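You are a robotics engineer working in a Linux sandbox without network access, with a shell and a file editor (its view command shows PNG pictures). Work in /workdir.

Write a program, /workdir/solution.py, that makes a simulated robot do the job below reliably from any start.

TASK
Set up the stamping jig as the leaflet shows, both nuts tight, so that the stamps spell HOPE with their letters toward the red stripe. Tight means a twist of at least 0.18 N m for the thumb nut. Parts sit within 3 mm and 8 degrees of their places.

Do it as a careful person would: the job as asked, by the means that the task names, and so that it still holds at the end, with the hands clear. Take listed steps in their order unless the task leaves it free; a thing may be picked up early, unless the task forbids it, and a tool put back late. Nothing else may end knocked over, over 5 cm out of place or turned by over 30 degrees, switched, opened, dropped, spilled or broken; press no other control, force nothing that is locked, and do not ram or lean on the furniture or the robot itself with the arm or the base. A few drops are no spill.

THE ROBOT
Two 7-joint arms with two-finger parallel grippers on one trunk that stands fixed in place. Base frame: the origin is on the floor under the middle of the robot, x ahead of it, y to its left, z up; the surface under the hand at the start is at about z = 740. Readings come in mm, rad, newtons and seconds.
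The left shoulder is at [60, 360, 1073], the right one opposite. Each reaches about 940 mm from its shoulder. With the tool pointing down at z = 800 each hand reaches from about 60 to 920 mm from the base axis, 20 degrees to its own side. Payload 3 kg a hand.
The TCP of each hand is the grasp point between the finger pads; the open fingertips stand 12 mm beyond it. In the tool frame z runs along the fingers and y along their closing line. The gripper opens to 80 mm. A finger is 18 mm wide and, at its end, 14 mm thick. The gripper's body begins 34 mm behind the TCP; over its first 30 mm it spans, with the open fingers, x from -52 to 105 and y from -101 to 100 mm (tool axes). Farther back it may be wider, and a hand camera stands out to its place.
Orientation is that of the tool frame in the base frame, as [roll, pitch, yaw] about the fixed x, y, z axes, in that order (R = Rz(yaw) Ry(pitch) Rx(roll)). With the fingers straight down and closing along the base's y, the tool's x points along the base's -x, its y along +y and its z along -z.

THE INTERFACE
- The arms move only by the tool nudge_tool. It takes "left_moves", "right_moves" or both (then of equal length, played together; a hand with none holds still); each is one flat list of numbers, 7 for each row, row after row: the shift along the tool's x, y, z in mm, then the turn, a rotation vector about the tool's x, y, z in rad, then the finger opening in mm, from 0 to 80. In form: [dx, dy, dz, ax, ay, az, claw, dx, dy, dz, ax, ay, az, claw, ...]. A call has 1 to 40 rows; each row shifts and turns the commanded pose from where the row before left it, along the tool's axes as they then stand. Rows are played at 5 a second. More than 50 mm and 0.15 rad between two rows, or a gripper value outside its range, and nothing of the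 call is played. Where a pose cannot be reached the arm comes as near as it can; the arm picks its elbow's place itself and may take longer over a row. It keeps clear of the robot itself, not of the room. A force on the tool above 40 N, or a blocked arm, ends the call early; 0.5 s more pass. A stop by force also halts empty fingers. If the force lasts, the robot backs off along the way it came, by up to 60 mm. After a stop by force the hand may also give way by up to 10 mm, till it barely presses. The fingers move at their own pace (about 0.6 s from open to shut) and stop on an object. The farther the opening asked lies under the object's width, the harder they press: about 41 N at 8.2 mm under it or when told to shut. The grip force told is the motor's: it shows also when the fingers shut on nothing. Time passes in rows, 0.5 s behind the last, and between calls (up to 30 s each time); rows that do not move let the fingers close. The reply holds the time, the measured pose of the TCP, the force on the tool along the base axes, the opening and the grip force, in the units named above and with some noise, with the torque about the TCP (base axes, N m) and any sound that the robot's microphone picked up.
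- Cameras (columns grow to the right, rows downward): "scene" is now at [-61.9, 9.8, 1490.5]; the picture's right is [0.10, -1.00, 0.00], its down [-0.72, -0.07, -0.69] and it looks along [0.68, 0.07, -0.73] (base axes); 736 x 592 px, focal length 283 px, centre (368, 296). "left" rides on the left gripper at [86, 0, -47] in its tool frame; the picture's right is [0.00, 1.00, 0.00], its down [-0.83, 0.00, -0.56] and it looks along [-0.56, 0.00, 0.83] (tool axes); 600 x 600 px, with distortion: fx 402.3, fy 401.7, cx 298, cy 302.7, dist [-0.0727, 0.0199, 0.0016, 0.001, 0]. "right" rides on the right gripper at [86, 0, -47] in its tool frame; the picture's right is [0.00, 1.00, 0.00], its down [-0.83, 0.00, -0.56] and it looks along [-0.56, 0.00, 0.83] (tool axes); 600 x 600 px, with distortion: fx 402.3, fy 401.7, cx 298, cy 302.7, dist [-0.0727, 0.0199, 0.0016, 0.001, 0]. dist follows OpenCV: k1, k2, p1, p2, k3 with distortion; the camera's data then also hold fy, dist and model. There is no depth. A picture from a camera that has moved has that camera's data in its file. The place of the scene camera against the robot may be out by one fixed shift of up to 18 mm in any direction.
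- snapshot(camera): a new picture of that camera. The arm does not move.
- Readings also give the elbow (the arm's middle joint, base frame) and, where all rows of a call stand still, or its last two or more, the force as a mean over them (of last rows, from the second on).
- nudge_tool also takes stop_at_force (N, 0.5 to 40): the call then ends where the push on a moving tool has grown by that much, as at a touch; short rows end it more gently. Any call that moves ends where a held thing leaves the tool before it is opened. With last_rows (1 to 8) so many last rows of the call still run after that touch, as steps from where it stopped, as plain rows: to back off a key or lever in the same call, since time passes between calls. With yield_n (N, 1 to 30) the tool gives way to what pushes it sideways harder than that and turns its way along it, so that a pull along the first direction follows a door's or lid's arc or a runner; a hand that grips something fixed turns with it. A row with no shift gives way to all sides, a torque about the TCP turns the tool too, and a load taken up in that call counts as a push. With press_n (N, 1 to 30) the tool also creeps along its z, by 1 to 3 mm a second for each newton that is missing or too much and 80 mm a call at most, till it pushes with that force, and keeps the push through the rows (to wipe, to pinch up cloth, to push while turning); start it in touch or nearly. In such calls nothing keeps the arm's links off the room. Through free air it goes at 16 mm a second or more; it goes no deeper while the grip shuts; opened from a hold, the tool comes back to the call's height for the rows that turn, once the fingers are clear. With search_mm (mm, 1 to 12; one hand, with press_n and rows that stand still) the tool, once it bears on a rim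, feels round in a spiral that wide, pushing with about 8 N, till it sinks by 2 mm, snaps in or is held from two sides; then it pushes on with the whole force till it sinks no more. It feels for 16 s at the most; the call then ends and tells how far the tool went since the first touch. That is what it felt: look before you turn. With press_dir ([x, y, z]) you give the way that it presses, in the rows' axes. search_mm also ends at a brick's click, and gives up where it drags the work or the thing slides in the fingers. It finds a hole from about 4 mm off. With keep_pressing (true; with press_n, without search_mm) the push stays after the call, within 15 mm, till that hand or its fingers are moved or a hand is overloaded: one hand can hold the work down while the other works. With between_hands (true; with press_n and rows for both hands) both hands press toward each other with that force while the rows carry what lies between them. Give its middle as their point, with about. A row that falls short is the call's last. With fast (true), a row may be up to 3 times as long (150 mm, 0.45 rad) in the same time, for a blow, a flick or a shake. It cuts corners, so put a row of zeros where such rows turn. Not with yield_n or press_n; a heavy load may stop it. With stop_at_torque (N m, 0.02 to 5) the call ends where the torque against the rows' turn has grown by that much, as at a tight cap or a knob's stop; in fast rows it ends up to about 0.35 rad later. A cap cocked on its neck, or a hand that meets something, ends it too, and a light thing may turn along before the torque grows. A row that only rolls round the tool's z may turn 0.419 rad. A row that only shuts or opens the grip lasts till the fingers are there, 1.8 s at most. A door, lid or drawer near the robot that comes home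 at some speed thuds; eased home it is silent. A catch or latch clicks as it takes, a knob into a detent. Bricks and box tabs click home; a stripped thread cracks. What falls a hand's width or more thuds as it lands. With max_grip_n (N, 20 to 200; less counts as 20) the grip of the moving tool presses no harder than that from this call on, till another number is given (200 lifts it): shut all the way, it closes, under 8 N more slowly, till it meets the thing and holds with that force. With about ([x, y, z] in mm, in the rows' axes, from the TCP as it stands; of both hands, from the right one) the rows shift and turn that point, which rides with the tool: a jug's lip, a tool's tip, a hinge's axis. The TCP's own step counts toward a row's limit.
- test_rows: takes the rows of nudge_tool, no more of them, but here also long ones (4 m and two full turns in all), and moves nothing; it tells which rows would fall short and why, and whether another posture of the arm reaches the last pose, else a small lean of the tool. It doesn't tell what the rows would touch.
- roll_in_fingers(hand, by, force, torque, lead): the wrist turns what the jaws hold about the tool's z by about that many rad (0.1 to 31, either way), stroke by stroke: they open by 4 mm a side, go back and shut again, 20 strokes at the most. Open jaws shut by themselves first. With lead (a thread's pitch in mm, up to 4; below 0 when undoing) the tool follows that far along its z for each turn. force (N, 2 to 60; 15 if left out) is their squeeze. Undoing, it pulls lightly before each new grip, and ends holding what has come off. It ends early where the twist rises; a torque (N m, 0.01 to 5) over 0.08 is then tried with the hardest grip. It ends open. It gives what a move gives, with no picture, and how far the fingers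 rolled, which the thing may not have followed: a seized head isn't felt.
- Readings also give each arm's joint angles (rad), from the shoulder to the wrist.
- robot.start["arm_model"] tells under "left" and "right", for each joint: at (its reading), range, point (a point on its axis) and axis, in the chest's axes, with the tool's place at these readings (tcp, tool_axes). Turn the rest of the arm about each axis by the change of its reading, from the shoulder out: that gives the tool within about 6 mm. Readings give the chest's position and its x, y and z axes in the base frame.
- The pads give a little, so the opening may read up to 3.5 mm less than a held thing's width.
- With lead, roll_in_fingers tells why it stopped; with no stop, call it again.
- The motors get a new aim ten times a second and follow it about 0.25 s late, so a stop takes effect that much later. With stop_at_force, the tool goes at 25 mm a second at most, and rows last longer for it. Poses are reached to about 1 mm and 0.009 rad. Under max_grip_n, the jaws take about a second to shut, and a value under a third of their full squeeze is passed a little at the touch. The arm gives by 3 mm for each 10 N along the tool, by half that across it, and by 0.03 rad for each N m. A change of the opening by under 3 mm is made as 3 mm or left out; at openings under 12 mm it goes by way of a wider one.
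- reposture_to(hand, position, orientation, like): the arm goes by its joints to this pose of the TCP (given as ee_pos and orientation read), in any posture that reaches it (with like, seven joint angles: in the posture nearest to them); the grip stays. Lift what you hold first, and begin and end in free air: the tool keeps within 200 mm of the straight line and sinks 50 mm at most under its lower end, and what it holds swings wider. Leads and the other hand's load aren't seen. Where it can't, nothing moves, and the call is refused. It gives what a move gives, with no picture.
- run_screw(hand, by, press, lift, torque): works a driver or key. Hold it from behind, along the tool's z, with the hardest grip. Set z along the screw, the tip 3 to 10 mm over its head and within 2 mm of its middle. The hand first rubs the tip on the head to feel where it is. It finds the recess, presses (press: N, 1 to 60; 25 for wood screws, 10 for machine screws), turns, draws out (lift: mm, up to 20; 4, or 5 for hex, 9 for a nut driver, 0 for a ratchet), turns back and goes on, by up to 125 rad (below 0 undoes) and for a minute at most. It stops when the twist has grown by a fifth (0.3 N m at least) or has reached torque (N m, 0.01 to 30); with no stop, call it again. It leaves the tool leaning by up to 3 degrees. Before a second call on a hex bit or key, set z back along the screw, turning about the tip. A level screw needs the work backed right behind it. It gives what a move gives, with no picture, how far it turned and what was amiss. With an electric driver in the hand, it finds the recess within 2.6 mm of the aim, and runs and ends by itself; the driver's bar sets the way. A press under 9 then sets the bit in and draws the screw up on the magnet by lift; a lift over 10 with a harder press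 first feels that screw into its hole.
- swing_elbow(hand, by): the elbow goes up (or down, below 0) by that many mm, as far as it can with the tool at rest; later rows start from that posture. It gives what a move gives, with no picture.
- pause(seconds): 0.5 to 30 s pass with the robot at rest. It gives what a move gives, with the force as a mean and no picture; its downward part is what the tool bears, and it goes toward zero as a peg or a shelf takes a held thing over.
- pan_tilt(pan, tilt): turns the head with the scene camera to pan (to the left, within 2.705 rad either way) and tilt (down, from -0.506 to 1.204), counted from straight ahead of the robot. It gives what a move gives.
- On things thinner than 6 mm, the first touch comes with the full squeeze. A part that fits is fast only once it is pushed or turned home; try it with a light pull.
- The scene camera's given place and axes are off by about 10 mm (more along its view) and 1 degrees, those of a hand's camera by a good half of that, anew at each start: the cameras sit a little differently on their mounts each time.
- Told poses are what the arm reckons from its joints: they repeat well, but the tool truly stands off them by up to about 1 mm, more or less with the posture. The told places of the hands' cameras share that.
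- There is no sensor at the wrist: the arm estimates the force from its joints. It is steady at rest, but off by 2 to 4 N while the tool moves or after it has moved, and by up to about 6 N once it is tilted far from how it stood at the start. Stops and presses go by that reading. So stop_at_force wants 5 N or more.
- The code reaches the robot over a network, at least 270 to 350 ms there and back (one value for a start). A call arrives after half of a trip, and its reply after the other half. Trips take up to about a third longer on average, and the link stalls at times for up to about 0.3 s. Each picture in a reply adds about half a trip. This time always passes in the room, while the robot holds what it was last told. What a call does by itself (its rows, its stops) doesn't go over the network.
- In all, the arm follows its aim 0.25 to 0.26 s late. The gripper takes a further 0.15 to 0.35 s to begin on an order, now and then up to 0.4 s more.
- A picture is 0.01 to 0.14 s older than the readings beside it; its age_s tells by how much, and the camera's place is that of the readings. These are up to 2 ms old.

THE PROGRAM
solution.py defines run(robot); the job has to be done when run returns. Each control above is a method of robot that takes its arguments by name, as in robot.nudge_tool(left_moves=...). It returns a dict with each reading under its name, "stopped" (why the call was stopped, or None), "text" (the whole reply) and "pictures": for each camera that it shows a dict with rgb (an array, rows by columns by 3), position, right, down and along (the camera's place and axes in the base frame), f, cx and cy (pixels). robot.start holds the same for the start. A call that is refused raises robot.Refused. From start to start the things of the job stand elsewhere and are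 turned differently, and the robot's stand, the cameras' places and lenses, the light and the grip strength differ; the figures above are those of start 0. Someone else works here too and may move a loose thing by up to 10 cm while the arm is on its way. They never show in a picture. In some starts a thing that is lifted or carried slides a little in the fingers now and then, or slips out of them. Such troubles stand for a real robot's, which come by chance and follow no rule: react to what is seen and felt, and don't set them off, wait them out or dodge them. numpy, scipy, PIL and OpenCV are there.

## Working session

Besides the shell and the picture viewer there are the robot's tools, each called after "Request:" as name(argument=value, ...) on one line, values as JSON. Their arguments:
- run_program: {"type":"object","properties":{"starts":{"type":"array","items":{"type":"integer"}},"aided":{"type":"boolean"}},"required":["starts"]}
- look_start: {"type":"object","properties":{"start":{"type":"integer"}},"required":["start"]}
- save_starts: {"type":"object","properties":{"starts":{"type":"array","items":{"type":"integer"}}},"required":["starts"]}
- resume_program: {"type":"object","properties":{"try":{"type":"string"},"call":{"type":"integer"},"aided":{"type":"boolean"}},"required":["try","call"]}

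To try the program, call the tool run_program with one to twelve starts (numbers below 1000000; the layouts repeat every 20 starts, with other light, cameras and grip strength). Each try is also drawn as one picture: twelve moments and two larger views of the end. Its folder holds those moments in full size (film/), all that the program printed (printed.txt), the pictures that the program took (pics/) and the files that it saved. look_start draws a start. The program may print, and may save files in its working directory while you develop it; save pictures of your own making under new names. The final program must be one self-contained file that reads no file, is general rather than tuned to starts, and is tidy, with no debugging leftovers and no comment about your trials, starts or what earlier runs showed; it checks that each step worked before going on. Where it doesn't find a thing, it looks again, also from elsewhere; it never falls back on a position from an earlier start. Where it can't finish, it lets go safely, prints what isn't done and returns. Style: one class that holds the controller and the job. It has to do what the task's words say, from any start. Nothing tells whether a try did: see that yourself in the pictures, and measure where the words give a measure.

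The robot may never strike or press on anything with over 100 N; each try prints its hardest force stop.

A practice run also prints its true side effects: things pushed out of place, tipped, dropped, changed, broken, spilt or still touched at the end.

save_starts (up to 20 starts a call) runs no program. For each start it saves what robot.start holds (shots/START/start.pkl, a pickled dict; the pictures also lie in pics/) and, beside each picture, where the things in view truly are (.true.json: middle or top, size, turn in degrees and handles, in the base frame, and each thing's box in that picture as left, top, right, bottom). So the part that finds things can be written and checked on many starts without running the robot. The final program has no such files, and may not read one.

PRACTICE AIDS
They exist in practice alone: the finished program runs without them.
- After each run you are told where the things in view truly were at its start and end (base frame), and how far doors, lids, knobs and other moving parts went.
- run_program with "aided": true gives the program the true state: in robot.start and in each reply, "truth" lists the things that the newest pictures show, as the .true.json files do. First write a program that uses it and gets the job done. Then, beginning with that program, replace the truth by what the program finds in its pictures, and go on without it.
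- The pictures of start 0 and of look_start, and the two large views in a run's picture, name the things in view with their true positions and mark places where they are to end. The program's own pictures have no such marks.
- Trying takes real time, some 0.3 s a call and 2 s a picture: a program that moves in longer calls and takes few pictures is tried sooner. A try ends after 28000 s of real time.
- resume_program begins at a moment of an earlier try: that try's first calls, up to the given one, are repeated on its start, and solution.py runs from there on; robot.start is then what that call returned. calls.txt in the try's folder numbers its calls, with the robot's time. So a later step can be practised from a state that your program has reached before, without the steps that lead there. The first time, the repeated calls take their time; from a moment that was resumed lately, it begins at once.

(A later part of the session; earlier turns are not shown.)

```bash
cd /workdir && wc -l src/* && cat src/p1_geom.py
```

```text
   83 src/dev.py
    4 src/final.py
  151 src/motion0.py
  323 src/p1_geom.py
  304 src/p2_models.py
  795 src/p3_job.py
 1660 total
"""Sets up the stamping jig: plate, guide, two thumb nuts, then the stamps that spell the word.

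Lengths are in mm, angles in rad, and a pose is a 4 x 4 matrix. The jig's frame lies under the
middle of the jig, with x pointing away from the red stripe and z up. The jig can slide on its
board; the board's frame is where the jig's was at first. A part's frame lies in the middle of
its top face, with y along its length.
"""
from itertools import combinations, permutations, product
from types import SimpleNamespace

import cv2
import numpy as np
from scipy.ndimage import gaussian_filter1d, maximum_filter
from scipy.spatial.transform import Rotation

QUARTER = np.pi / 2
GAMMA = 2.2
SIDE = {"left": 1, "right": -1}
inverse = np.linalg.inv
length = np.linalg.norm


# ---------------------------------------------------------------- geometry

def shift(x=0.0, y=0.0, z=0.0):
    pose = np.eye(4)
    pose[:3, 3] = x, y, z
    return pose


def turn(x=0.0, y=0.0, z=0.0):
    pose = np.eye(4)
    pose[:3, :3] = cv2.Rodrigues(np.array([x, y, z], float))[0]
    return pose


def nudged(pose, change):
    """The pose, shifted along and turned about its own axes."""
    return pose @ shift(*change[:3]) @ turn(*change[3:6])


def place(pose):
    return pose[:3, 3]


def apply(pose, points):
    return np.asarray(points, float) @ pose[:3, :3].T + pose[:3, 3]


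def twist(pose):
    return Rotation.from_matrix(pose[:3, :3]).as_rotvec()


def heading(pose):
    return np.arctan2(-pose[0, 1], pose[1, 1])


def lean(pose):
    return np.arccos(min(1.0, abs(pose[2, 2])))


def wrap(angle):
    return (angle + np.pi) % (2 * np.pi) - np.pi


def hand_axes(yaw, tilt=0.0, roll=0.0):
    """Fingers down; at yaw 0 the camera is on the robot's side, and a tilt raises the camera."""
    return turn(z=yaw) @ turn(y=tilt) @ turn(x=roll) @ turn(y=np.pi)


def corners(box):
    return np.array(list(product(*box)), float)


def depth_outside(box, points):
    """Distance of points from a box, below zero inside it."""
    low, high = np.transpose(box)
    out = np.maximum(low - points, points - high)
    return length(np.maximum(out, 0), axis=-1) + np.minimum(out.max(-1), 0)


WIRE = np.array([point for point in corners([np.linspace(-1, 1, 21)] * 3) if (abs(point) == 1).sum() > 1])


def solid(pose, box):
    """A box as the pose of its middle and its half sizes."""
    return pose @ shift(*np.mean(box, 1)), np.ptp(box, axis=1) / 2


def least_gap(pose, movers, obstacles):
    """The least distance, up to 50, between solids that ride on a pose and fixed ones."""
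    (poses, halves), (others, sizes) = (map(np.array, zip(*group)) for group in (movers, obstacles))
    between = (inverse(others) @ pose)[:, None] @ poses
    spans = (abs(between[..., :3, :3]) @ halves[..., None])[..., 0] + sizes[:, None]
    bounds, gap = (abs(between[..., :3, 3]) - spans).max(-1), 50.0
    for other, mover in zip(*np.unravel_index(bounds.argsort(None), bounds.shape)):
        if bounds[other, mover] >= gap:
            break
        into = between[other, mover]
        gap = min(gap, depth_outside(np.outer(sizes[other], (-1, 1)), apply(into, WIRE * halves[mover])).min(),
                  depth_outside(np.outer(halves[mover], (-1, 1)), apply(inverse(into), WIRE * sizes[other])).min())
    return gap


# ---------------------------------------------------------------- shapes
# A shape lists points on a thing's edges, each as [point, direction of the edge, normal of its face].

def edge(start, end, normal=(0, 0, 1), pitch=4.0):
    start, along = np.array(start, float), np.subtract(end, start)
    shares = np.linspace(0, 1, max(2, round(length(along) / pitch)) + 2)[1:-1]
    return np.array([[start + share * along, along / length(along), normal] for share in shares])


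def rectangle(x, y, z, half_x, half_y, pitch=4.0):
    ring = [(x + a * half_x, y + b * half_y, z) for a, b in [(1, 1), (-1, 1), (-1, -1), (1, -1), (1, 1)]]
    return np.vstack([edge(start, end, pitch=pitch) for start, end in zip(ring, ring[1:])])


def circle(y, z, radius, count, outward=0.0, upward=1.0):
    angles = np.arange(count) * 2 * np.pi / count
    return np.array([[(radius * c, y + radius * s, z), (-s, c, 0), (outward * c, outward * s, upward)]
                     for c, s in zip(np.cos(angles), np.sin(angles))])


def carried(pose, shape):
    return shape @ pose[:3, :3].T + np.outer((1, 0, 0), place(pose))


# ---------------------------------------------------------------- pictures

def read_picture(picture):
    axes = np.transpose([picture["right"], picture["down"], picture["along"]])
    eye = shift(*picture["position"]) @ turn(*Rotation.from_matrix(axes).as_rotvec())
    lens = np.array([[picture["f"], 0, picture["cx"]], [0, picture.get("fy", picture["f"]), picture["cy"]], [0, 0, 1]])
    image = cv2.GaussianBlur(picture["rgb"].astype(np.float32) ** GAMMA, (0, 0), 0.7) ** (1 / GAMMA)
    frame = np.pad(np.ones(np.subtract(image.shape[:2], 12), np.uint8), 6)
    return SimpleNamespace(eye=eye, lens=lens, warp=np.array(picture.get("dist", np.zeros(5)), float), image=image,
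                           soft=cv2.GaussianBlur(image, (0, 0), 1.0), frame=frame, open=frame)


def to_pixels(view, points):
    """Pixels of points that are given in the camera's frame."""
    x, y = np.moveaxis(points[..., :2] / np.maximum(points[..., 2:], 1), -1, 0)
    k1, k2, p1, p2, k3 = view.warp
    r2 = np.minimum(x * x + y * y, 3)
    gain = 1 + r2 * (k1 + r2 * (k2 + r2 * k3))
    bent = [x * gain + 2 * p1 * x * y + p2 * (r2 + 2 * x * x), y * gain + p1 * (r2 + 2 * y * y) + 2 * p2 * x * y]
    return np.stack(bent, -1) * np.diag(view.lens)[:2] + view.lens[:2, 2]


def project(view, points):
    return to_pixels(view, apply(inverse(view.eye), points))


def sample(image, pixels):
    """The image's values at pixels; zero outside it."""
    flat = pixels.reshape(-1, 2).astype(np.float32)
    grid = np.resize(flat, (len(flat) // 1000 + 1, 1000, 2))
    values = cv2.remap(image, grid, None, cv2.INTER_LINEAR).reshape(-1, *image.shape[2:])
    return values[:len(flat)].reshape(pixels.shape[:-1] + image.shape[2:])


def covered(view, solids, margin):
    """A copy of a view in which solids hide what lies behind them."""
    view = SimpleNamespace(**{**vars(view), "open": view.open.copy()})
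    for pose, half in solids:
        hull = cv2.convexHull(np.clip(project(view, apply(pose, WIRE * half)), -3000, 3000).astype(np.int32))
        cv2.fillConvexPoly(view.open, hull, 0)
        cv2.polylines(view.open, [hull], True, 0, 2 * margin + 1)
    return view


def in_view(view, points):
    return sample(view.open, project(view, points)) > 0


def plan_view(view, pose, span_x, span_y, pitch):
    """The picture laid flat on the x-y plane of a pose: points, their colours and which are in view."""
    x, y = np.meshgrid(np.arange(*span_x, pitch), np.arange(*span_y, pitch), indexing="ij")
    points = apply(pose, np.stack([x, y, 0 * x], -1))
    return points, sample(view.image, project(view, points)), in_view(view, points)


def at_height(view, points, z):
    """Where the lines of sight through points meet a level plane."""
    rays = points - place(view.eye)
    return place(view.eye) + rays * (z - view.eye[2, 3]) / rays[..., 2:]


def warmth(colours):
    return np.log((colours[..., 0] + 10) / (colours[..., 2] + 10))


def tint_match(colours, wanted):
    """How much colours are like a wanted one, whatever their brightness."""
    apart = colours / (length(colours, axis=-1, keepdims=True) + 2) - np.divide(wanted, length(wanted))
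    return np.exp(-(length(apart, axis=-1) / 0.11) ** 2).astype(np.float32)


def brightness(view):
    return np.percentile(length(view.soft, axis=-1), 75)


def colour_match(view, colour):
    """A picture of how well a view shows a colour that is given in shares of the view's brightness."""
    share = length(view.soft, axis=-1) / length(colour) / brightness(view)
    return tint_match(view.soft, colour) * np.clip(4 * share - 2, 0, 1).astype(np.float32) * view.open


def edge_pixels(view, shapes):
    """Pixels of edge points given in the camera's frame, the directions across them, and which can be seen."""
    points, along, normals = np.moveaxis(shapes, -2, 0)
    pixels = to_pixels(view, points)
    across = (to_pixels(view, points + 0.1 * along) - pixels)[..., ::-1] * (1, -1)
    across /= length(across, axis=-1, keepdims=True) + 1e-9
    facing = (points * normals).sum(-1) < -0.15 * length(points, axis=-1)
    return pixels, across, facing & (sample(view.open, pixels) > 0)


def find_edges(view, shape, reach):
    """The picture's edges within reach (pixels) of a shape given in the camera's frame."""
    pixels, across, seen = edge_pixels(view, shape)
    steps = np.arange(-reach - 2, reach + 2.01, 0.25)
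    lines = pixels[:, None] + steps[:, None] * across[:, None]
    along = across[:, None, ::-1] * (1, -1)
    light = np.mean([sample(view.image, lines + side * along) ** GAMMA for side in (-1, 0, 1)], axis=0)
    slope = 4 * length(gaussian_filter1d(light, 2.5, axis=1, order=1), axis=2)
    level = length(light, axis=2) + 40 ** GAMMA
    peaks = (slope >= np.roll(slope, 1, 1)) & (slope > np.roll(slope, -1, 1)) & (abs(steps) < reach)
    merit = peaks * np.sqrt(slope / level) * np.exp(-0.5 * (steps / reach) ** 2)
    best, index = np.clip(merit.argmax(1), 1, len(steps) - 2), np.arange(len(shape))
    before, peak, after = (slope[index, best + side] for side in (-1, 0, 1))
    offset = steps[best] + 0.25 * np.clip((before - after) / (2 * (before - 2 * peak + after) - 1e-6), -1, 1)
    weight = seen * merit.any(1) * np.clip((peak / level[index, best] - 0.03) / 0.07, 0, 1)
    return pixels + offset[:, None] * across, across, weight, seen


def fit(shape, views, posing, spread, reaches):
    """Fits a shape to the edges in pictures.

    posing(values) gives the shape's pose in each camera's frame; the values start at zero and are
    expected within spread. Each camera may also stand a little off its told place. Returns the
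    values and the share of the edge points in view that were found where they should be.
    """
    def poses(trial):
        offsets = 0.15 * trial[len(spread):].reshape(-1, 3)
        return [shift(*offset) @ pose for offset, pose in zip(offsets, posing(trial[:len(spread)] * spread))]

    def misses(trial):
        drawn = [to_pixels(view, apply(pose, shape[:, 0])) for view, pose in zip(views, poses(trial))]
        return ((np.concatenate(drawn) - pixels) * across).sum(1)

    state = np.zeros(len(spread) + 3 * len(views))
    free = np.eye(len(state))[:len(state) if len(views) > 1 else len(spread)]
    for reach in reaches:
        found = [find_edges(view, carried(pose, shape), reach) for view, pose in zip(views, poses(state))]
        pixels, across, weight, seen = (np.concatenate(part) for part in zip(*found))
        miss = misses(state)
        slopes = np.transpose([(misses(state + 1e-3 * unit) - miss) / 1e-3 for unit in free]) @ free
        step = np.zeros(len(state))
        for scale in np.geomspace(reach, max(0.5, reach / 4), 8):
            weighted = slopes.T * weight / (1 + ((miss + slopes @ step) / scale) ** 2) / max(1, scale) ** 2
            step = -np.linalg.solve(weighted @ slopes + np.eye(len(state)), weighted @ miss + state)
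        state += step
    hits = weight * (abs(misses(state)) < 1.3)
    return state[:len(spread)] * spread, hits.sum() / max(seen.sum(), 0.15 * len(shape))


def refine(shape, views, pose, spread, reaches=(6, 4, 3, 2, 2)):
    """The pose that fits best near a given one, and the share of the edges found."""
    change, found = fit(shape, views, lambda values: [inverse(view.eye) @ nudged(pose, values) for view in views],
                        np.array(spread, float), reaches)
    return nudged(pose, change), found


def edge_merit(shape, views, poses, width):
    """For each of many poses, how strongly the pictures change across the shape's edges."""
    total, count = 0.0, 0.0
    for view in views:
        local = inverse(view.eye) @ np.asarray(poses)
        shapes = np.einsum("hij,nkj->hnki", local[:, :3, :3], shape)
        shapes[:, :, 0] += local[:, None, :3, 3]
        pixels, across, seen = edge_pixels(view, shapes)
        one, other = (sample(view.soft, pixels + side * width * across) for side in (1, -1))
        contrast = length(one - other, axis=-1) / (length(one + other, axis=-1) / 2 + 60)
        total, count = total + (seen * np.tanh(contrast / 0.2)).sum(1), count + seen.sum(1)
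    return total / np.maximum(count, 0.2 * len(shape) * len(views))


def climb(merit, spread, first=400, rounds=8):
    """Looks for the values, within about spread of zero, with the most merit. Returns both."""
    dice = np.random.default_rng(0)
    spread = np.array(spread, float)
    trials = dice.uniform(-1, 1, (first, len(spread))) * spread
    merits = merit(trials)
    for scale in first ** (-1 / len(spread)) * np.geomspace(1, 0.15, rounds):
        best = np.argsort(-merits)[:12]
        fresh = np.repeat(trials[best], 12, 0) + dice.normal(size=(144, len(spread))) * spread * scale
        trials, merits = np.vstack([trials[best], fresh]), np.concatenate([merits[best], merit(fresh)])
    return trials[merits.argmax()], merits.max()


def painted(patches):
    """Points and their colours on level patches, of which each hides the earlier ones."""
    points, colours = np.zeros((0, 3)), np.zeros((0, 3))
    for (x, y), z, pitch, colour in patches:
        free = depth_outside([x, y], points[:, :2]) > 2
        fresh = corners([np.linspace(low + 3, high - 3, 2 + int((high - low) / step))
                         for (low, high), step in zip((x, y), pitch)] + [[z]])
        points, colours = np.vstack([points[free], fresh]), np.vstack([colours[free], [colour] * len(fresh)])
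    return points, colours


def likeness(view, paint, poses):
    """For each of many poses in the camera's frame, how well the picture's colours follow painted points."""
    pixels = to_pixels(view, paint[0] @ poses[:, :3, :3].transpose(0, 2, 1) + poses[:, None, :3, 3])
    seen = (sample(view.open, pixels) > 0)[..., None]
    count = seen.sum(1, keepdims=True) + 1e-3
    one, other = (seen * (logs - (seen * logs).sum(1, keepdims=True) / count)
                  for logs in (np.log(sample(view.image, pixels) + 15), np.log(paint[1] + 15)))
    one, other = (logs - 0.5 * logs.mean(2, keepdims=True) for logs in (one, other))
    match = (one * other).sum((1, 2)) / np.sqrt((one * one).sum((1, 2)) * (other * other).sum((1, 2)) + 1e-6)
    return match * np.minimum(1, count.ravel() / (0.4 * len(paint[0])))
```

```bash
cd /workdir && cat src/p2_models.py
```

```text
# ---------------------------------------------------------------- the things

STUDS = (60, -60)
SOCKETS = (30, 10, -10, -30)
RACK_SLOTS = (-125, -165, -205, -245)
TABLE_Z, ANVIL_Z, STUD_Z = -9.0, 27.8, 57.0

LABEL = rectangle(-64, 0, 0.1, 8, 55)
STRIPE = np.vstack([edge((-25.8, -79.5, 20), (-25.8, 79.5, 20)),
                    *[edge((-35, y, 20), (-25.8, y, 20), pitch=1.5) for y in (-79.5, 79.5)]])
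ANVIL = rectangle(0, 0, ANVIL_Z, 8.9, 72)
BOARD_MARKS = np.vstack([LABEL, STRIPE, ANVIL, rectangle(30, 0, 0, 110, 280, 16)])
BROWN, BRASS = (60, 35, 22), (0.66, 0.49, 0.05)
JIG_PATCHES = [([(-35, 35), (-85, 85)], 19, (12, 14), (15, 15, 15)), ([(-36, -26), (-80, 80)], 20, (20, 7), (160, 30, 20)),
               ([(-9, 9), (-72, 72)], ANVIL_Z, (20, 10), (110, 110, 110))]
JIG_PAINT = painted([([(-52, 52), (-102, 102)], 0, (14, 14), BROWN), *JIG_PATCHES])
BOARD_PAINT = painted([([(-115, 160), (-315, 315)], TABLE_Z, (22, 30), (150, 120, 70)),
                       ([(-80, 140), (-280, 280)], 0, (30, 30), BROWN),
                       ([(-72, -56), (-55, 55)], 0, (20, 10), (130, 120, 95)), *JIG_PATCHES])
FLOORS = [[(-600, 900), (-900, 900), (-100, TABLE_Z)], [(-80, 140), (-280, 280), (TABLE_Z, 0)]]
BOARD_FITTINGS = [[(50, 80), (-265, -105), (0, 22)], *[[(-37, -13), (y - 6, y + 6), (0, 10)] for y in (145, 235)]]
JIG_BODY = [[(-36, 35), (-85, 85), (0, 20)], [(-9, 9), (-72, 72), (0, ANVIL_Z)],
            *[[(-3, 3), (y - 3, y + 3), (0, STUD_Z)] for y in STUDS]]
RACK_HOLES = [(55, 75), (-265, -105), (21, 22)]

LEAFLET_SLOPE = turn(y=np.radians(-70))
LEAFLET = [(-10, 288), (-218, 218), (-60, 7)]
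LEAFLET_FACE = apply(LEAFLET_SLOPE, corners([(5, 12, 20), np.linspace(-204, 204, 50), [0]]))
LEAFLET_AROUND = np.vstack([corners([(-7, -14), np.linspace(-225, 225, 50), [0]]),
                            corners([(0, 8, 16), (-245, -232, -219, 219, 232, 245), [0]])])

HAND = [solid(np.eye(4), box) for box in [
    [(-19, 19), (-102, 102), (-50, -34)], [(-31, 31), (-102, 102), (-126, -50)], [(-53, -26), (-19, 19), (-85, -42)],
    [(72, 112), (-20, 20), (-84, -38)], [(25, 85), (-12, 12), (-90, -60)], [(-55, 55), (-55, 55), (-300, -126)]]]
FINGER = [[(-9, 9), (0, 14), (-6, 12)], [(-10.5, 10.5), (0, 20), (-20, -6)], [(-10.5, 10.5), (0, 27), (-34, -20)]]
PAD, WRIST, WRIST_OFFSET, WRIST_MIDDLE, FOREARM_REACH = 7.0, 207.0, 88.0, 0.95, 719.0


def fingers(opening, tool=np.eye(4)):
    return [solid(tool @ turn(z=side) @ shift(y=opening / 2), box) for side in (0, np.pi) for box in FINGER]


def square_bar(top, bottom, pitch, half=5.9, end=5.9):
    """The long edges and the lower end of a stretch of a stamp."""
    side = np.vstack([*[edge((-half, y * half, top), (-end, y * end, bottom), (-1, 0, 0), pitch) for y in (-1, 1)],
                      edge((-end, -end, bottom), (-end, end, bottom), (-1, 0, 0), 1.5)])
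    return np.vstack([carried(turn(z=k * QUARTER), side) for k in range(4)])


LETTER_FACE = shift(-6.1, 0, -13.5) @ turn(y=-QUARTER)
STAMP_HEAD = np.vstack([rectangle(0, 0, 0, 5.6, 5.6, 1.5), square_bar(0, -27.8, 2)])
STAMP = np.vstack([STAMP_HEAD, square_bar(-28, -63.8, 4), square_bar(-63.8, -72, 2, end=3.5)])
NUT_BODY = np.vstack([circle(0, 0, 3.38, 20), circle(0, -9.6, 12.85, 32, 1, 0), circle(0, -9.6, 12.85, 32, 0, -1),
                      circle(0, -0.5, 12.85, 32, 0.9, -0.4), circle(0, -14, 8, 24, 0.5, -0.85), circle(0, -14, 3.38, 20, 0, -1)])
ROUND_HOLES = np.vstack([circle(y, 0, 3.45, 16) for y in STUDS])
SQUARE_HOLES = np.vstack([rectangle(0, y, 0, 6.45, 6.45, 2.5) for y in SOCKETS])
# sure: the share of the edges that proves a part is there. keys: the points that must meet their mates.
# way_in: the part's travel from there to its seat. slack: how far above its seat it may be let go.
# probe: the steps, along and across the pads, in which it is tried round its seat.
KINDS = {
    "plate": SimpleNamespace(
        box=[(-13, 13), (-70, 70), (-1.5, 0)], edges=np.vstack([rectangle(0, 0, 0, 13, 70), ROUND_HOLES]), sure=0.55,
        keys=[(0, y, 0) for y in STUDS], way_in=29.5, slack=2.5, probe=(0.8, 0.8)),
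    "guide": SimpleNamespace(
        box=[(-13, 13), (-72, 72), (-20, 0)], edges=np.vstack([rectangle(0, 0, 0, 13, 72), ROUND_HOLES, SQUARE_HOLES]),
        sure=0.55, keys=[(0, y, -20) for y in STUDS], way_in=28.0, slack=2.5, probe=(0.8, 0.8)),
    "nut": SimpleNamespace(
        box=[(-13, 13), (-13, 13), (-14, 0)], edges=np.vstack([circle(0, -0.8, 12.85, 40), NUT_BODY]),
        sure=0.45, keys=[(0, 0, -14)], way_in=2.0, slack=3.5, probe=(1.2, 0.9)),
    "stamp": SimpleNamespace(
        box=[(-6, 6), (-6, 6), (-72, 0)], edges=STAMP_HEAD,
        sure=0.35, keys=[(0, -6, -72), (0, 6, -72)], way_in=22.0, slack=9.0, probe=(3.5, 1.5)),
}
CLOSE_EDGES = {"nut": np.vstack([circle(0, 0, 12.2, 48), NUT_BODY]), "stamp": STAMP}
SEATS = {"plate": shift(z=ANVIL_Z + 1.5), "guide": shift(z=ANVIL_Z + 21.5)}
SOCKET_SEATS = [shift(0, y, ANVIL_Z + 73.5) for y in SOCKETS]
RACK_SEATS = [shift(65, y, 72) for y in RACK_SLOTS]
NUT_START_Z, NUT_HOME_Z, PITCH = 69.0, ANVIL_Z + 35.5, 1.0

# A way to grasp gives, in the part's frame, the least, the best and the greatest value of what may be chosen:
# the hand's yaw, tilt, roll and spin, the place of the pads' middle (along, height, aside) and the fingers' play.
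ANY_YAW, SLIGHT_TILT = (-np.pi, 0, np.pi), (-0.5, 0, 0.5)
FROM_ABOVE = {"plate": dict(tilt=SLIGHT_TILT, along=(-30, 0, 30), height=(-1, -1, 5.5)),
              "guide": dict(tilt=SLIGHT_TILT, along=(-30, 0, 30), height=(-9, -9, -1)),
              "stamp": dict(tilt=SLIGHT_TILT, height=(-13, -13, -8))}
NUT_UPRIGHT = dict(yaw=ANY_YAW, height=(-5.5, -5.5, -2))
NUT_ANYHOW = dict(yaw=ANY_YAW, tilt=(-1.1, 0, 1.1), roll=(-0.5, 0, 0.5), height=(-5.5, -5.5, 0), aside=(-6, 0, 6))
NUT_TOPPLED = [dict(yaw=ANY_YAW, tilt=side * np.array((0.5, 0.7, 2.8)), height=(-12, -5, -2)) for side in (1, -1)]
# A lying stamp has its y axis up. Taken aslant by its head it can be stood up; else it is taken from above and moved.
STAMP_ASLANT = dict(facing=-1, tilt=(-0.98, -0.87, -0.8), along=(4, 4.5, 6), height=(-18, -12, -10))
STAMP_LYING = [dict(facing=side, tilt=side * QUARTER + np.array((-0.7, 0, 0.7)), roll=(-0.2, 0, 0.2), spin=(-0.45, 0, 0.45),
                    along=(0, 1, 7), height=(-60, -36, -6)) for side in (1, -1)]
GRASP_COSTS = dict(yaw=0.05, tilt=2, roll=6, spin=5, along=0.05, height=0.06, aside=0.2, play=0.06)


def new_part(kind, pose, found=0.0, letter=None):
    return SimpleNamespace(kind=kind, pose=pose, found=found, letter=letter, seated=False, tight=False, hand=None, grip=None)


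def from_above(kind):
    return [dict(FROM_ABOVE[kind], facing=side) for side in (1, -1)]


def edges_of(part):
    return STAMP if part.kind == "stamp" and lean(part.pose) > 0.5 else KINDS[part.kind].edges


def levelled(kind, pose):
    """A pose without the slight lean that is only an error of measuring."""
    if lean(pose) > (0.15 if kind == "nut" else 0.06) or kind == "nut" and pose[2, 2] < 0:
        return pose
    return shift(*place(pose)) @ turn(z=0 if kind == "nut" else heading(pose))


def squared(kind, grip):
    """A part's pose in the tool's frame after the closing fingers have centred and squared it."""
    across = grip[1, :3] * ((1, 1, 0) if kind == "nut" else (1, 0, 0))
    swing = np.cross(grip[:3, :3] @ across / length(across), (0, 1, 0))
    grip = shift(z=PAD) @ turn(*swing) @ shift(z=-PAD) @ grip
    return shift(y=-grip[1, 3]) @ grip


def on_jig(seat):
    """Seats on the jig are given in its frame, those in the rack in the board's."""
    return abs(seat[1, 3]) < 100


# ---------------------------------------------------------------- finding them

def showing(views, point):
    return [view for view in views if in_view(view, point[None])[0]] or views


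def dark_holes(view, plane):
    """Small dark spots in a bright face near a plane: their points on it, and the colour round each."""
    points, colours, seen = plan_view(view, plane, (-260, 290), (-440, 440), 0.8)
    bright = np.log(cv2.GaussianBlur(colours[..., :2].mean(-1), (0, 0), 1.0) + 10)
    ring = np.round(circle(0, 0, 8, 12)[:, 0, :2]).astype(int)
    depth = np.min([np.roll(bright * seen, step, (0, 1)) for step in ring], axis=0) - bright
    depth = cv2.GaussianBlur(np.maximum(depth, 0) * seen, (0, 0), 1.5)
    spots = np.argwhere((depth > 0.12) & (depth == maximum_filter(depth, 11)))
    return [(points[i, j], np.median(colours[tuple(((ring + (i, j)) % bright.shape).T)], axis=0)) for i, j in spots]


def bar_pose(one, other, roll=0.0):
    along = (one - other) / length(one - other)
    return shift(*(one + other) / 2) @ turn(z=np.arctan2(-along[0], along[1])) @ turn(x=np.arcsin(along[2])) @ turn(y=roll)


def guess_bar(kind, view, views, one, other):
    """A plate or guide whose round holes lie on two lines of sight, if the edges speak for one."""
    z = view.eye[2, 3] + (one[2] - view.eye[2, 3]) * (STUDS[0] - STUDS[1]) / length(one - other)

    def pose(values):
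        return bar_pose(at_height(view, one, z + values[0] + values[1]), at_height(view, other, z + values[0] - values[1]), values[2])

    edges = KINDS[kind].edges
    if edge_merit(edges, [view], [pose((0, 0, 0))], 2)[0] > 0.45:
        return pose(climb(lambda trials: edge_merit(edges, views, [pose(t) for t in trials], 2), (10, 15, 0.4), 150, 4)[0])


def coloured_spots(views, board, colour):
    """The places on and round the board that show a colour in the most pictures, best first."""
    spans = np.arange(-220, 220, 4), np.arange(-440, 440, 4), np.arange(-3, 95, 6)
    points, votes, count = apply(board, corners(spans)), 0, 1
    for view in views:
        pixels = project(view, points)
        votes = votes + sample(cv2.GaussianBlur(colour_match(view, colour), (0, 0), 4), pixels)
        count = count + sample(view.open, pixels)
    share = (votes / count).reshape([len(span) for span in spans])
    peaks = np.flatnonzero((share > 0.12) & (share == maximum_filter(share, (9, 9, 7))))
    return points[peaks[np.argsort(-share.flat[peaks])]]


def guess_nuts(view, views, hole):
    """The upright and the upturned nut that fit best with their hole on a line of sight."""
    def guess(face):
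        def pose(values):
            return shift(*at_height(view, hole, hole[2] + values[0])) @ turn(*values[1:]) @ face

        return pose(climb(lambda trials: edge_merit(KINDS["nut"].edges, views, [pose(t) for t in trials], 1.5),
                          (18, 0.75, 0.75), 300, 5)[0])

    return [guess(np.eye(4)), guess(turn(x=np.pi) @ shift(z=14))]


def guess_toppled_nuts(views, spot):
    """Nuts that stand on their rim near a brassy spot, facing all ways."""
    def brassy(trials):
        rings = np.vstack([circle(0, 0, radius, 12)[:, 0] for radius in (4, 8, 14, 17)])
        return sum(sample(match, project(view, spot + trials[:, None] + rings @ view.eye[:3, :3].T)) @ np.repeat((1, -1), 24)
                   for view, match in zip(views, matches))

    def guess(yaw):
        def pose(values):
            return shift(*middle + values[:3]) @ turn(z=yaw + values[3]) @ turn(x=QUARTER + values[4]) @ shift(z=5.5)

        return pose(climb(lambda trials: edge_merit(KINDS["nut"].edges, views, [pose(t) for t in trials], 1.5),
                          (3, 3, 4, 0.55, 0.35), 300, 5)[0])

    matches = [cv2.GaussianBlur(colour_match(view, BRASS), (0, 0), 2) for view in views]
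    middle = spot + climb(brassy, (12, 12, 16))[0]
    return [guess(yaw) for yaw in np.arange(6) * np.pi / 3]


def guess_stamp(views, head, colour):
    """A lying stamp, y axis up, whose coloured head is near a point."""
    def pose(values):
        return shift(*head + values[:3]) @ turn(z=values[3]) @ turn(x=QUARTER + values[4]) @ shift(z=14)

    def merit(trials):
        poses = [pose(trial) for trial in trials]
        points = np.array([apply(tried, corners([(-3, 3), [0], (-2, -26, -33, -42)])) for tried in poses])
        match = [sample(image, project(view, points)) @ np.tile((1, 1, -1, -1), 2) / 4 for view, image in zip(views, matches)]
        return edge_merit(STAMP[::3], views, poses, 2) + 0.5 * np.mean(match, axis=0)

    matches = [tint_match(view.soft, colour) for view in views]
    return pose(climb(merit, (8, 8, 8, np.pi, 0.7), 2500, 10)[0])


def label_turn(views, stamp, colour):
    """The quarter turn about a stamp's length that brings its label to the front, by the face that lacks its colour."""
    def coloured(face):
        points = apply(face, corners([(-6, -3, 0, 3, 6), (-3, 0, 3), [0]]))
        matches = [tint_match(sample(view.image, project(view, points)), colour).mean() for view in views
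                   if (inverse(face) @ view.eye)[2, 3] > 0.25 * length(place(view.eye) - place(face))]
        return np.mean(matches) if matches else 0.45

    return min((turn(z=k * QUARTER) for k in range(4)), key=lambda spin: coloured(stamp @ spin @ LETTER_FACE))


def guess_leaflet(views, board):
    """The leaflet's foot: where the table's warm colour gives way to pale card."""
    table, pale = apply(board, BOARD_PAINT[0][BOARD_PAINT[0][:, 2] == TABLE_Z]), []
    for view in views:
        wood = np.median(warmth(sample(view.image, project(view, table[in_view(view, table)]))))
        pale.append(np.clip((wood - warmth(view.image)) / 0.25 - 1.3, -1, 1).astype(np.float32) * view.open)
    points = np.vstack([LEAFLET_FACE, LEAFLET_AROUND])
    signs = np.where(np.arange(len(points)) < len(LEAFLET_FACE), 1, -1) / len(points)

    def pose(values):
        return board @ shift(200 + values[0], values[1], TABLE_Z) @ turn(z=values[2])

    def merit(trials):
        placed = np.array([apply(pose(trial), points) for trial in trials])
        return np.mean([sample(image, project(view, placed)) @ signs for view, image in zip(views, pale)], axis=0)

    values, best = climb(merit, (70, 220, 0.3), 1200)
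    return pose(values) if best > 0.15 else None


def guess_painted(view, paint, around, spread, trials):
    """The level pose, within a spread round a given one, at which the picture shows a paint; else None."""
    def pose(values):
        return around @ shift(*values[:2]) @ turn(z=values[2])

    values, match = climb(lambda tried: likeness(view, paint, inverse(view.eye) @ np.array([pose(t) for t in tried])),
                          spread, trials)
    return pose(values) if match > 0.6 else None


def hand_eye(views, board):
    """From pictures of the bare jig: how the camera sits off its told place, the board's pose, the share of edges found."""
    def merit(trials):
        boards = np.array([board @ shift(*trial[:2]) @ turn(z=trial[2]) for trial in trials])
        backs = np.array([shift(*-trial[3:]) for trial in trials])
        return sum(likeness(view, BOARD_PAINT, backs @ inverse(view.eye) @ boards) for view in views)

    def solved(values):
        return nudged(shift(*rough[3:]), values), board @ shift(*values[6:9] + (*rough[:2], 0)) @ turn(z=rough[2] + values[9])

    def posing(values):
        offset, pose = solved(values)
        return [inverse(view.eye @ offset) @ pose for view in views]

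    rough, _ = climb(merit, (15, 15, 0.04, 12, 12, 20), 300)
    values, found = fit(BOARD_MARKS, views, posing,
                        np.array([6, 6, 6, 0.015, 0.015, 0.015, 10, 10, 3, 0.03]), (10, 8, 6, 4, 3, 2, 2))
    return *solved(values), found


def letter_match(view, stamp, letter):
    """How much the label on a stamp's front looks like a letter."""
    _, colours, _ = plan_view(view, stamp @ LETTER_FACE, (-7, 7), (-4.75, 4.75), 0.25)
    glyph = cv2.putText(np.zeros((140, 140), np.uint8), letter, (15, 120), cv2.FONT_HERSHEY_SIMPLEX, 4, 255, 12)
    left, top, width, height = cv2.boundingRect(glyph)
    glyph = cv2.resize(glyph[top:top + height, left:left + width], (25, 34), interpolation=cv2.INTER_AREA)
    glyph = cv2.GaussianBlur(np.pad(glyph, 3).astype(np.float32), (0, 0), 1.5)
    return cv2.matchTemplate(-colours[::-1, ::-1].mean(-1), glyph, cv2.TM_CCOEFF_NORMED).max()


def read_letters(view, stamps, word):
    """The letters of a word, shared out among stamps; None if one of them does not match."""
    matches = [{letter: letter_match(view, stamp, letter) for letter in word} for stamp in stamps]
    orders = {order: [match[letter] for match, letter in zip(matches, order)] for order in permutations(word)}
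    best = max(orders, key=lambda order: sum(orders[order]))
    return "".join(best) if min(orders[best]) > 0.5 else None


def head_colour(view, stamp):
    points = apply(stamp, corners([(-3, 0, 3), (-3, 0, 3), [0]]))
    return np.median(sample(view.soft, project(view, points)), axis=0) / brightness(view)
```

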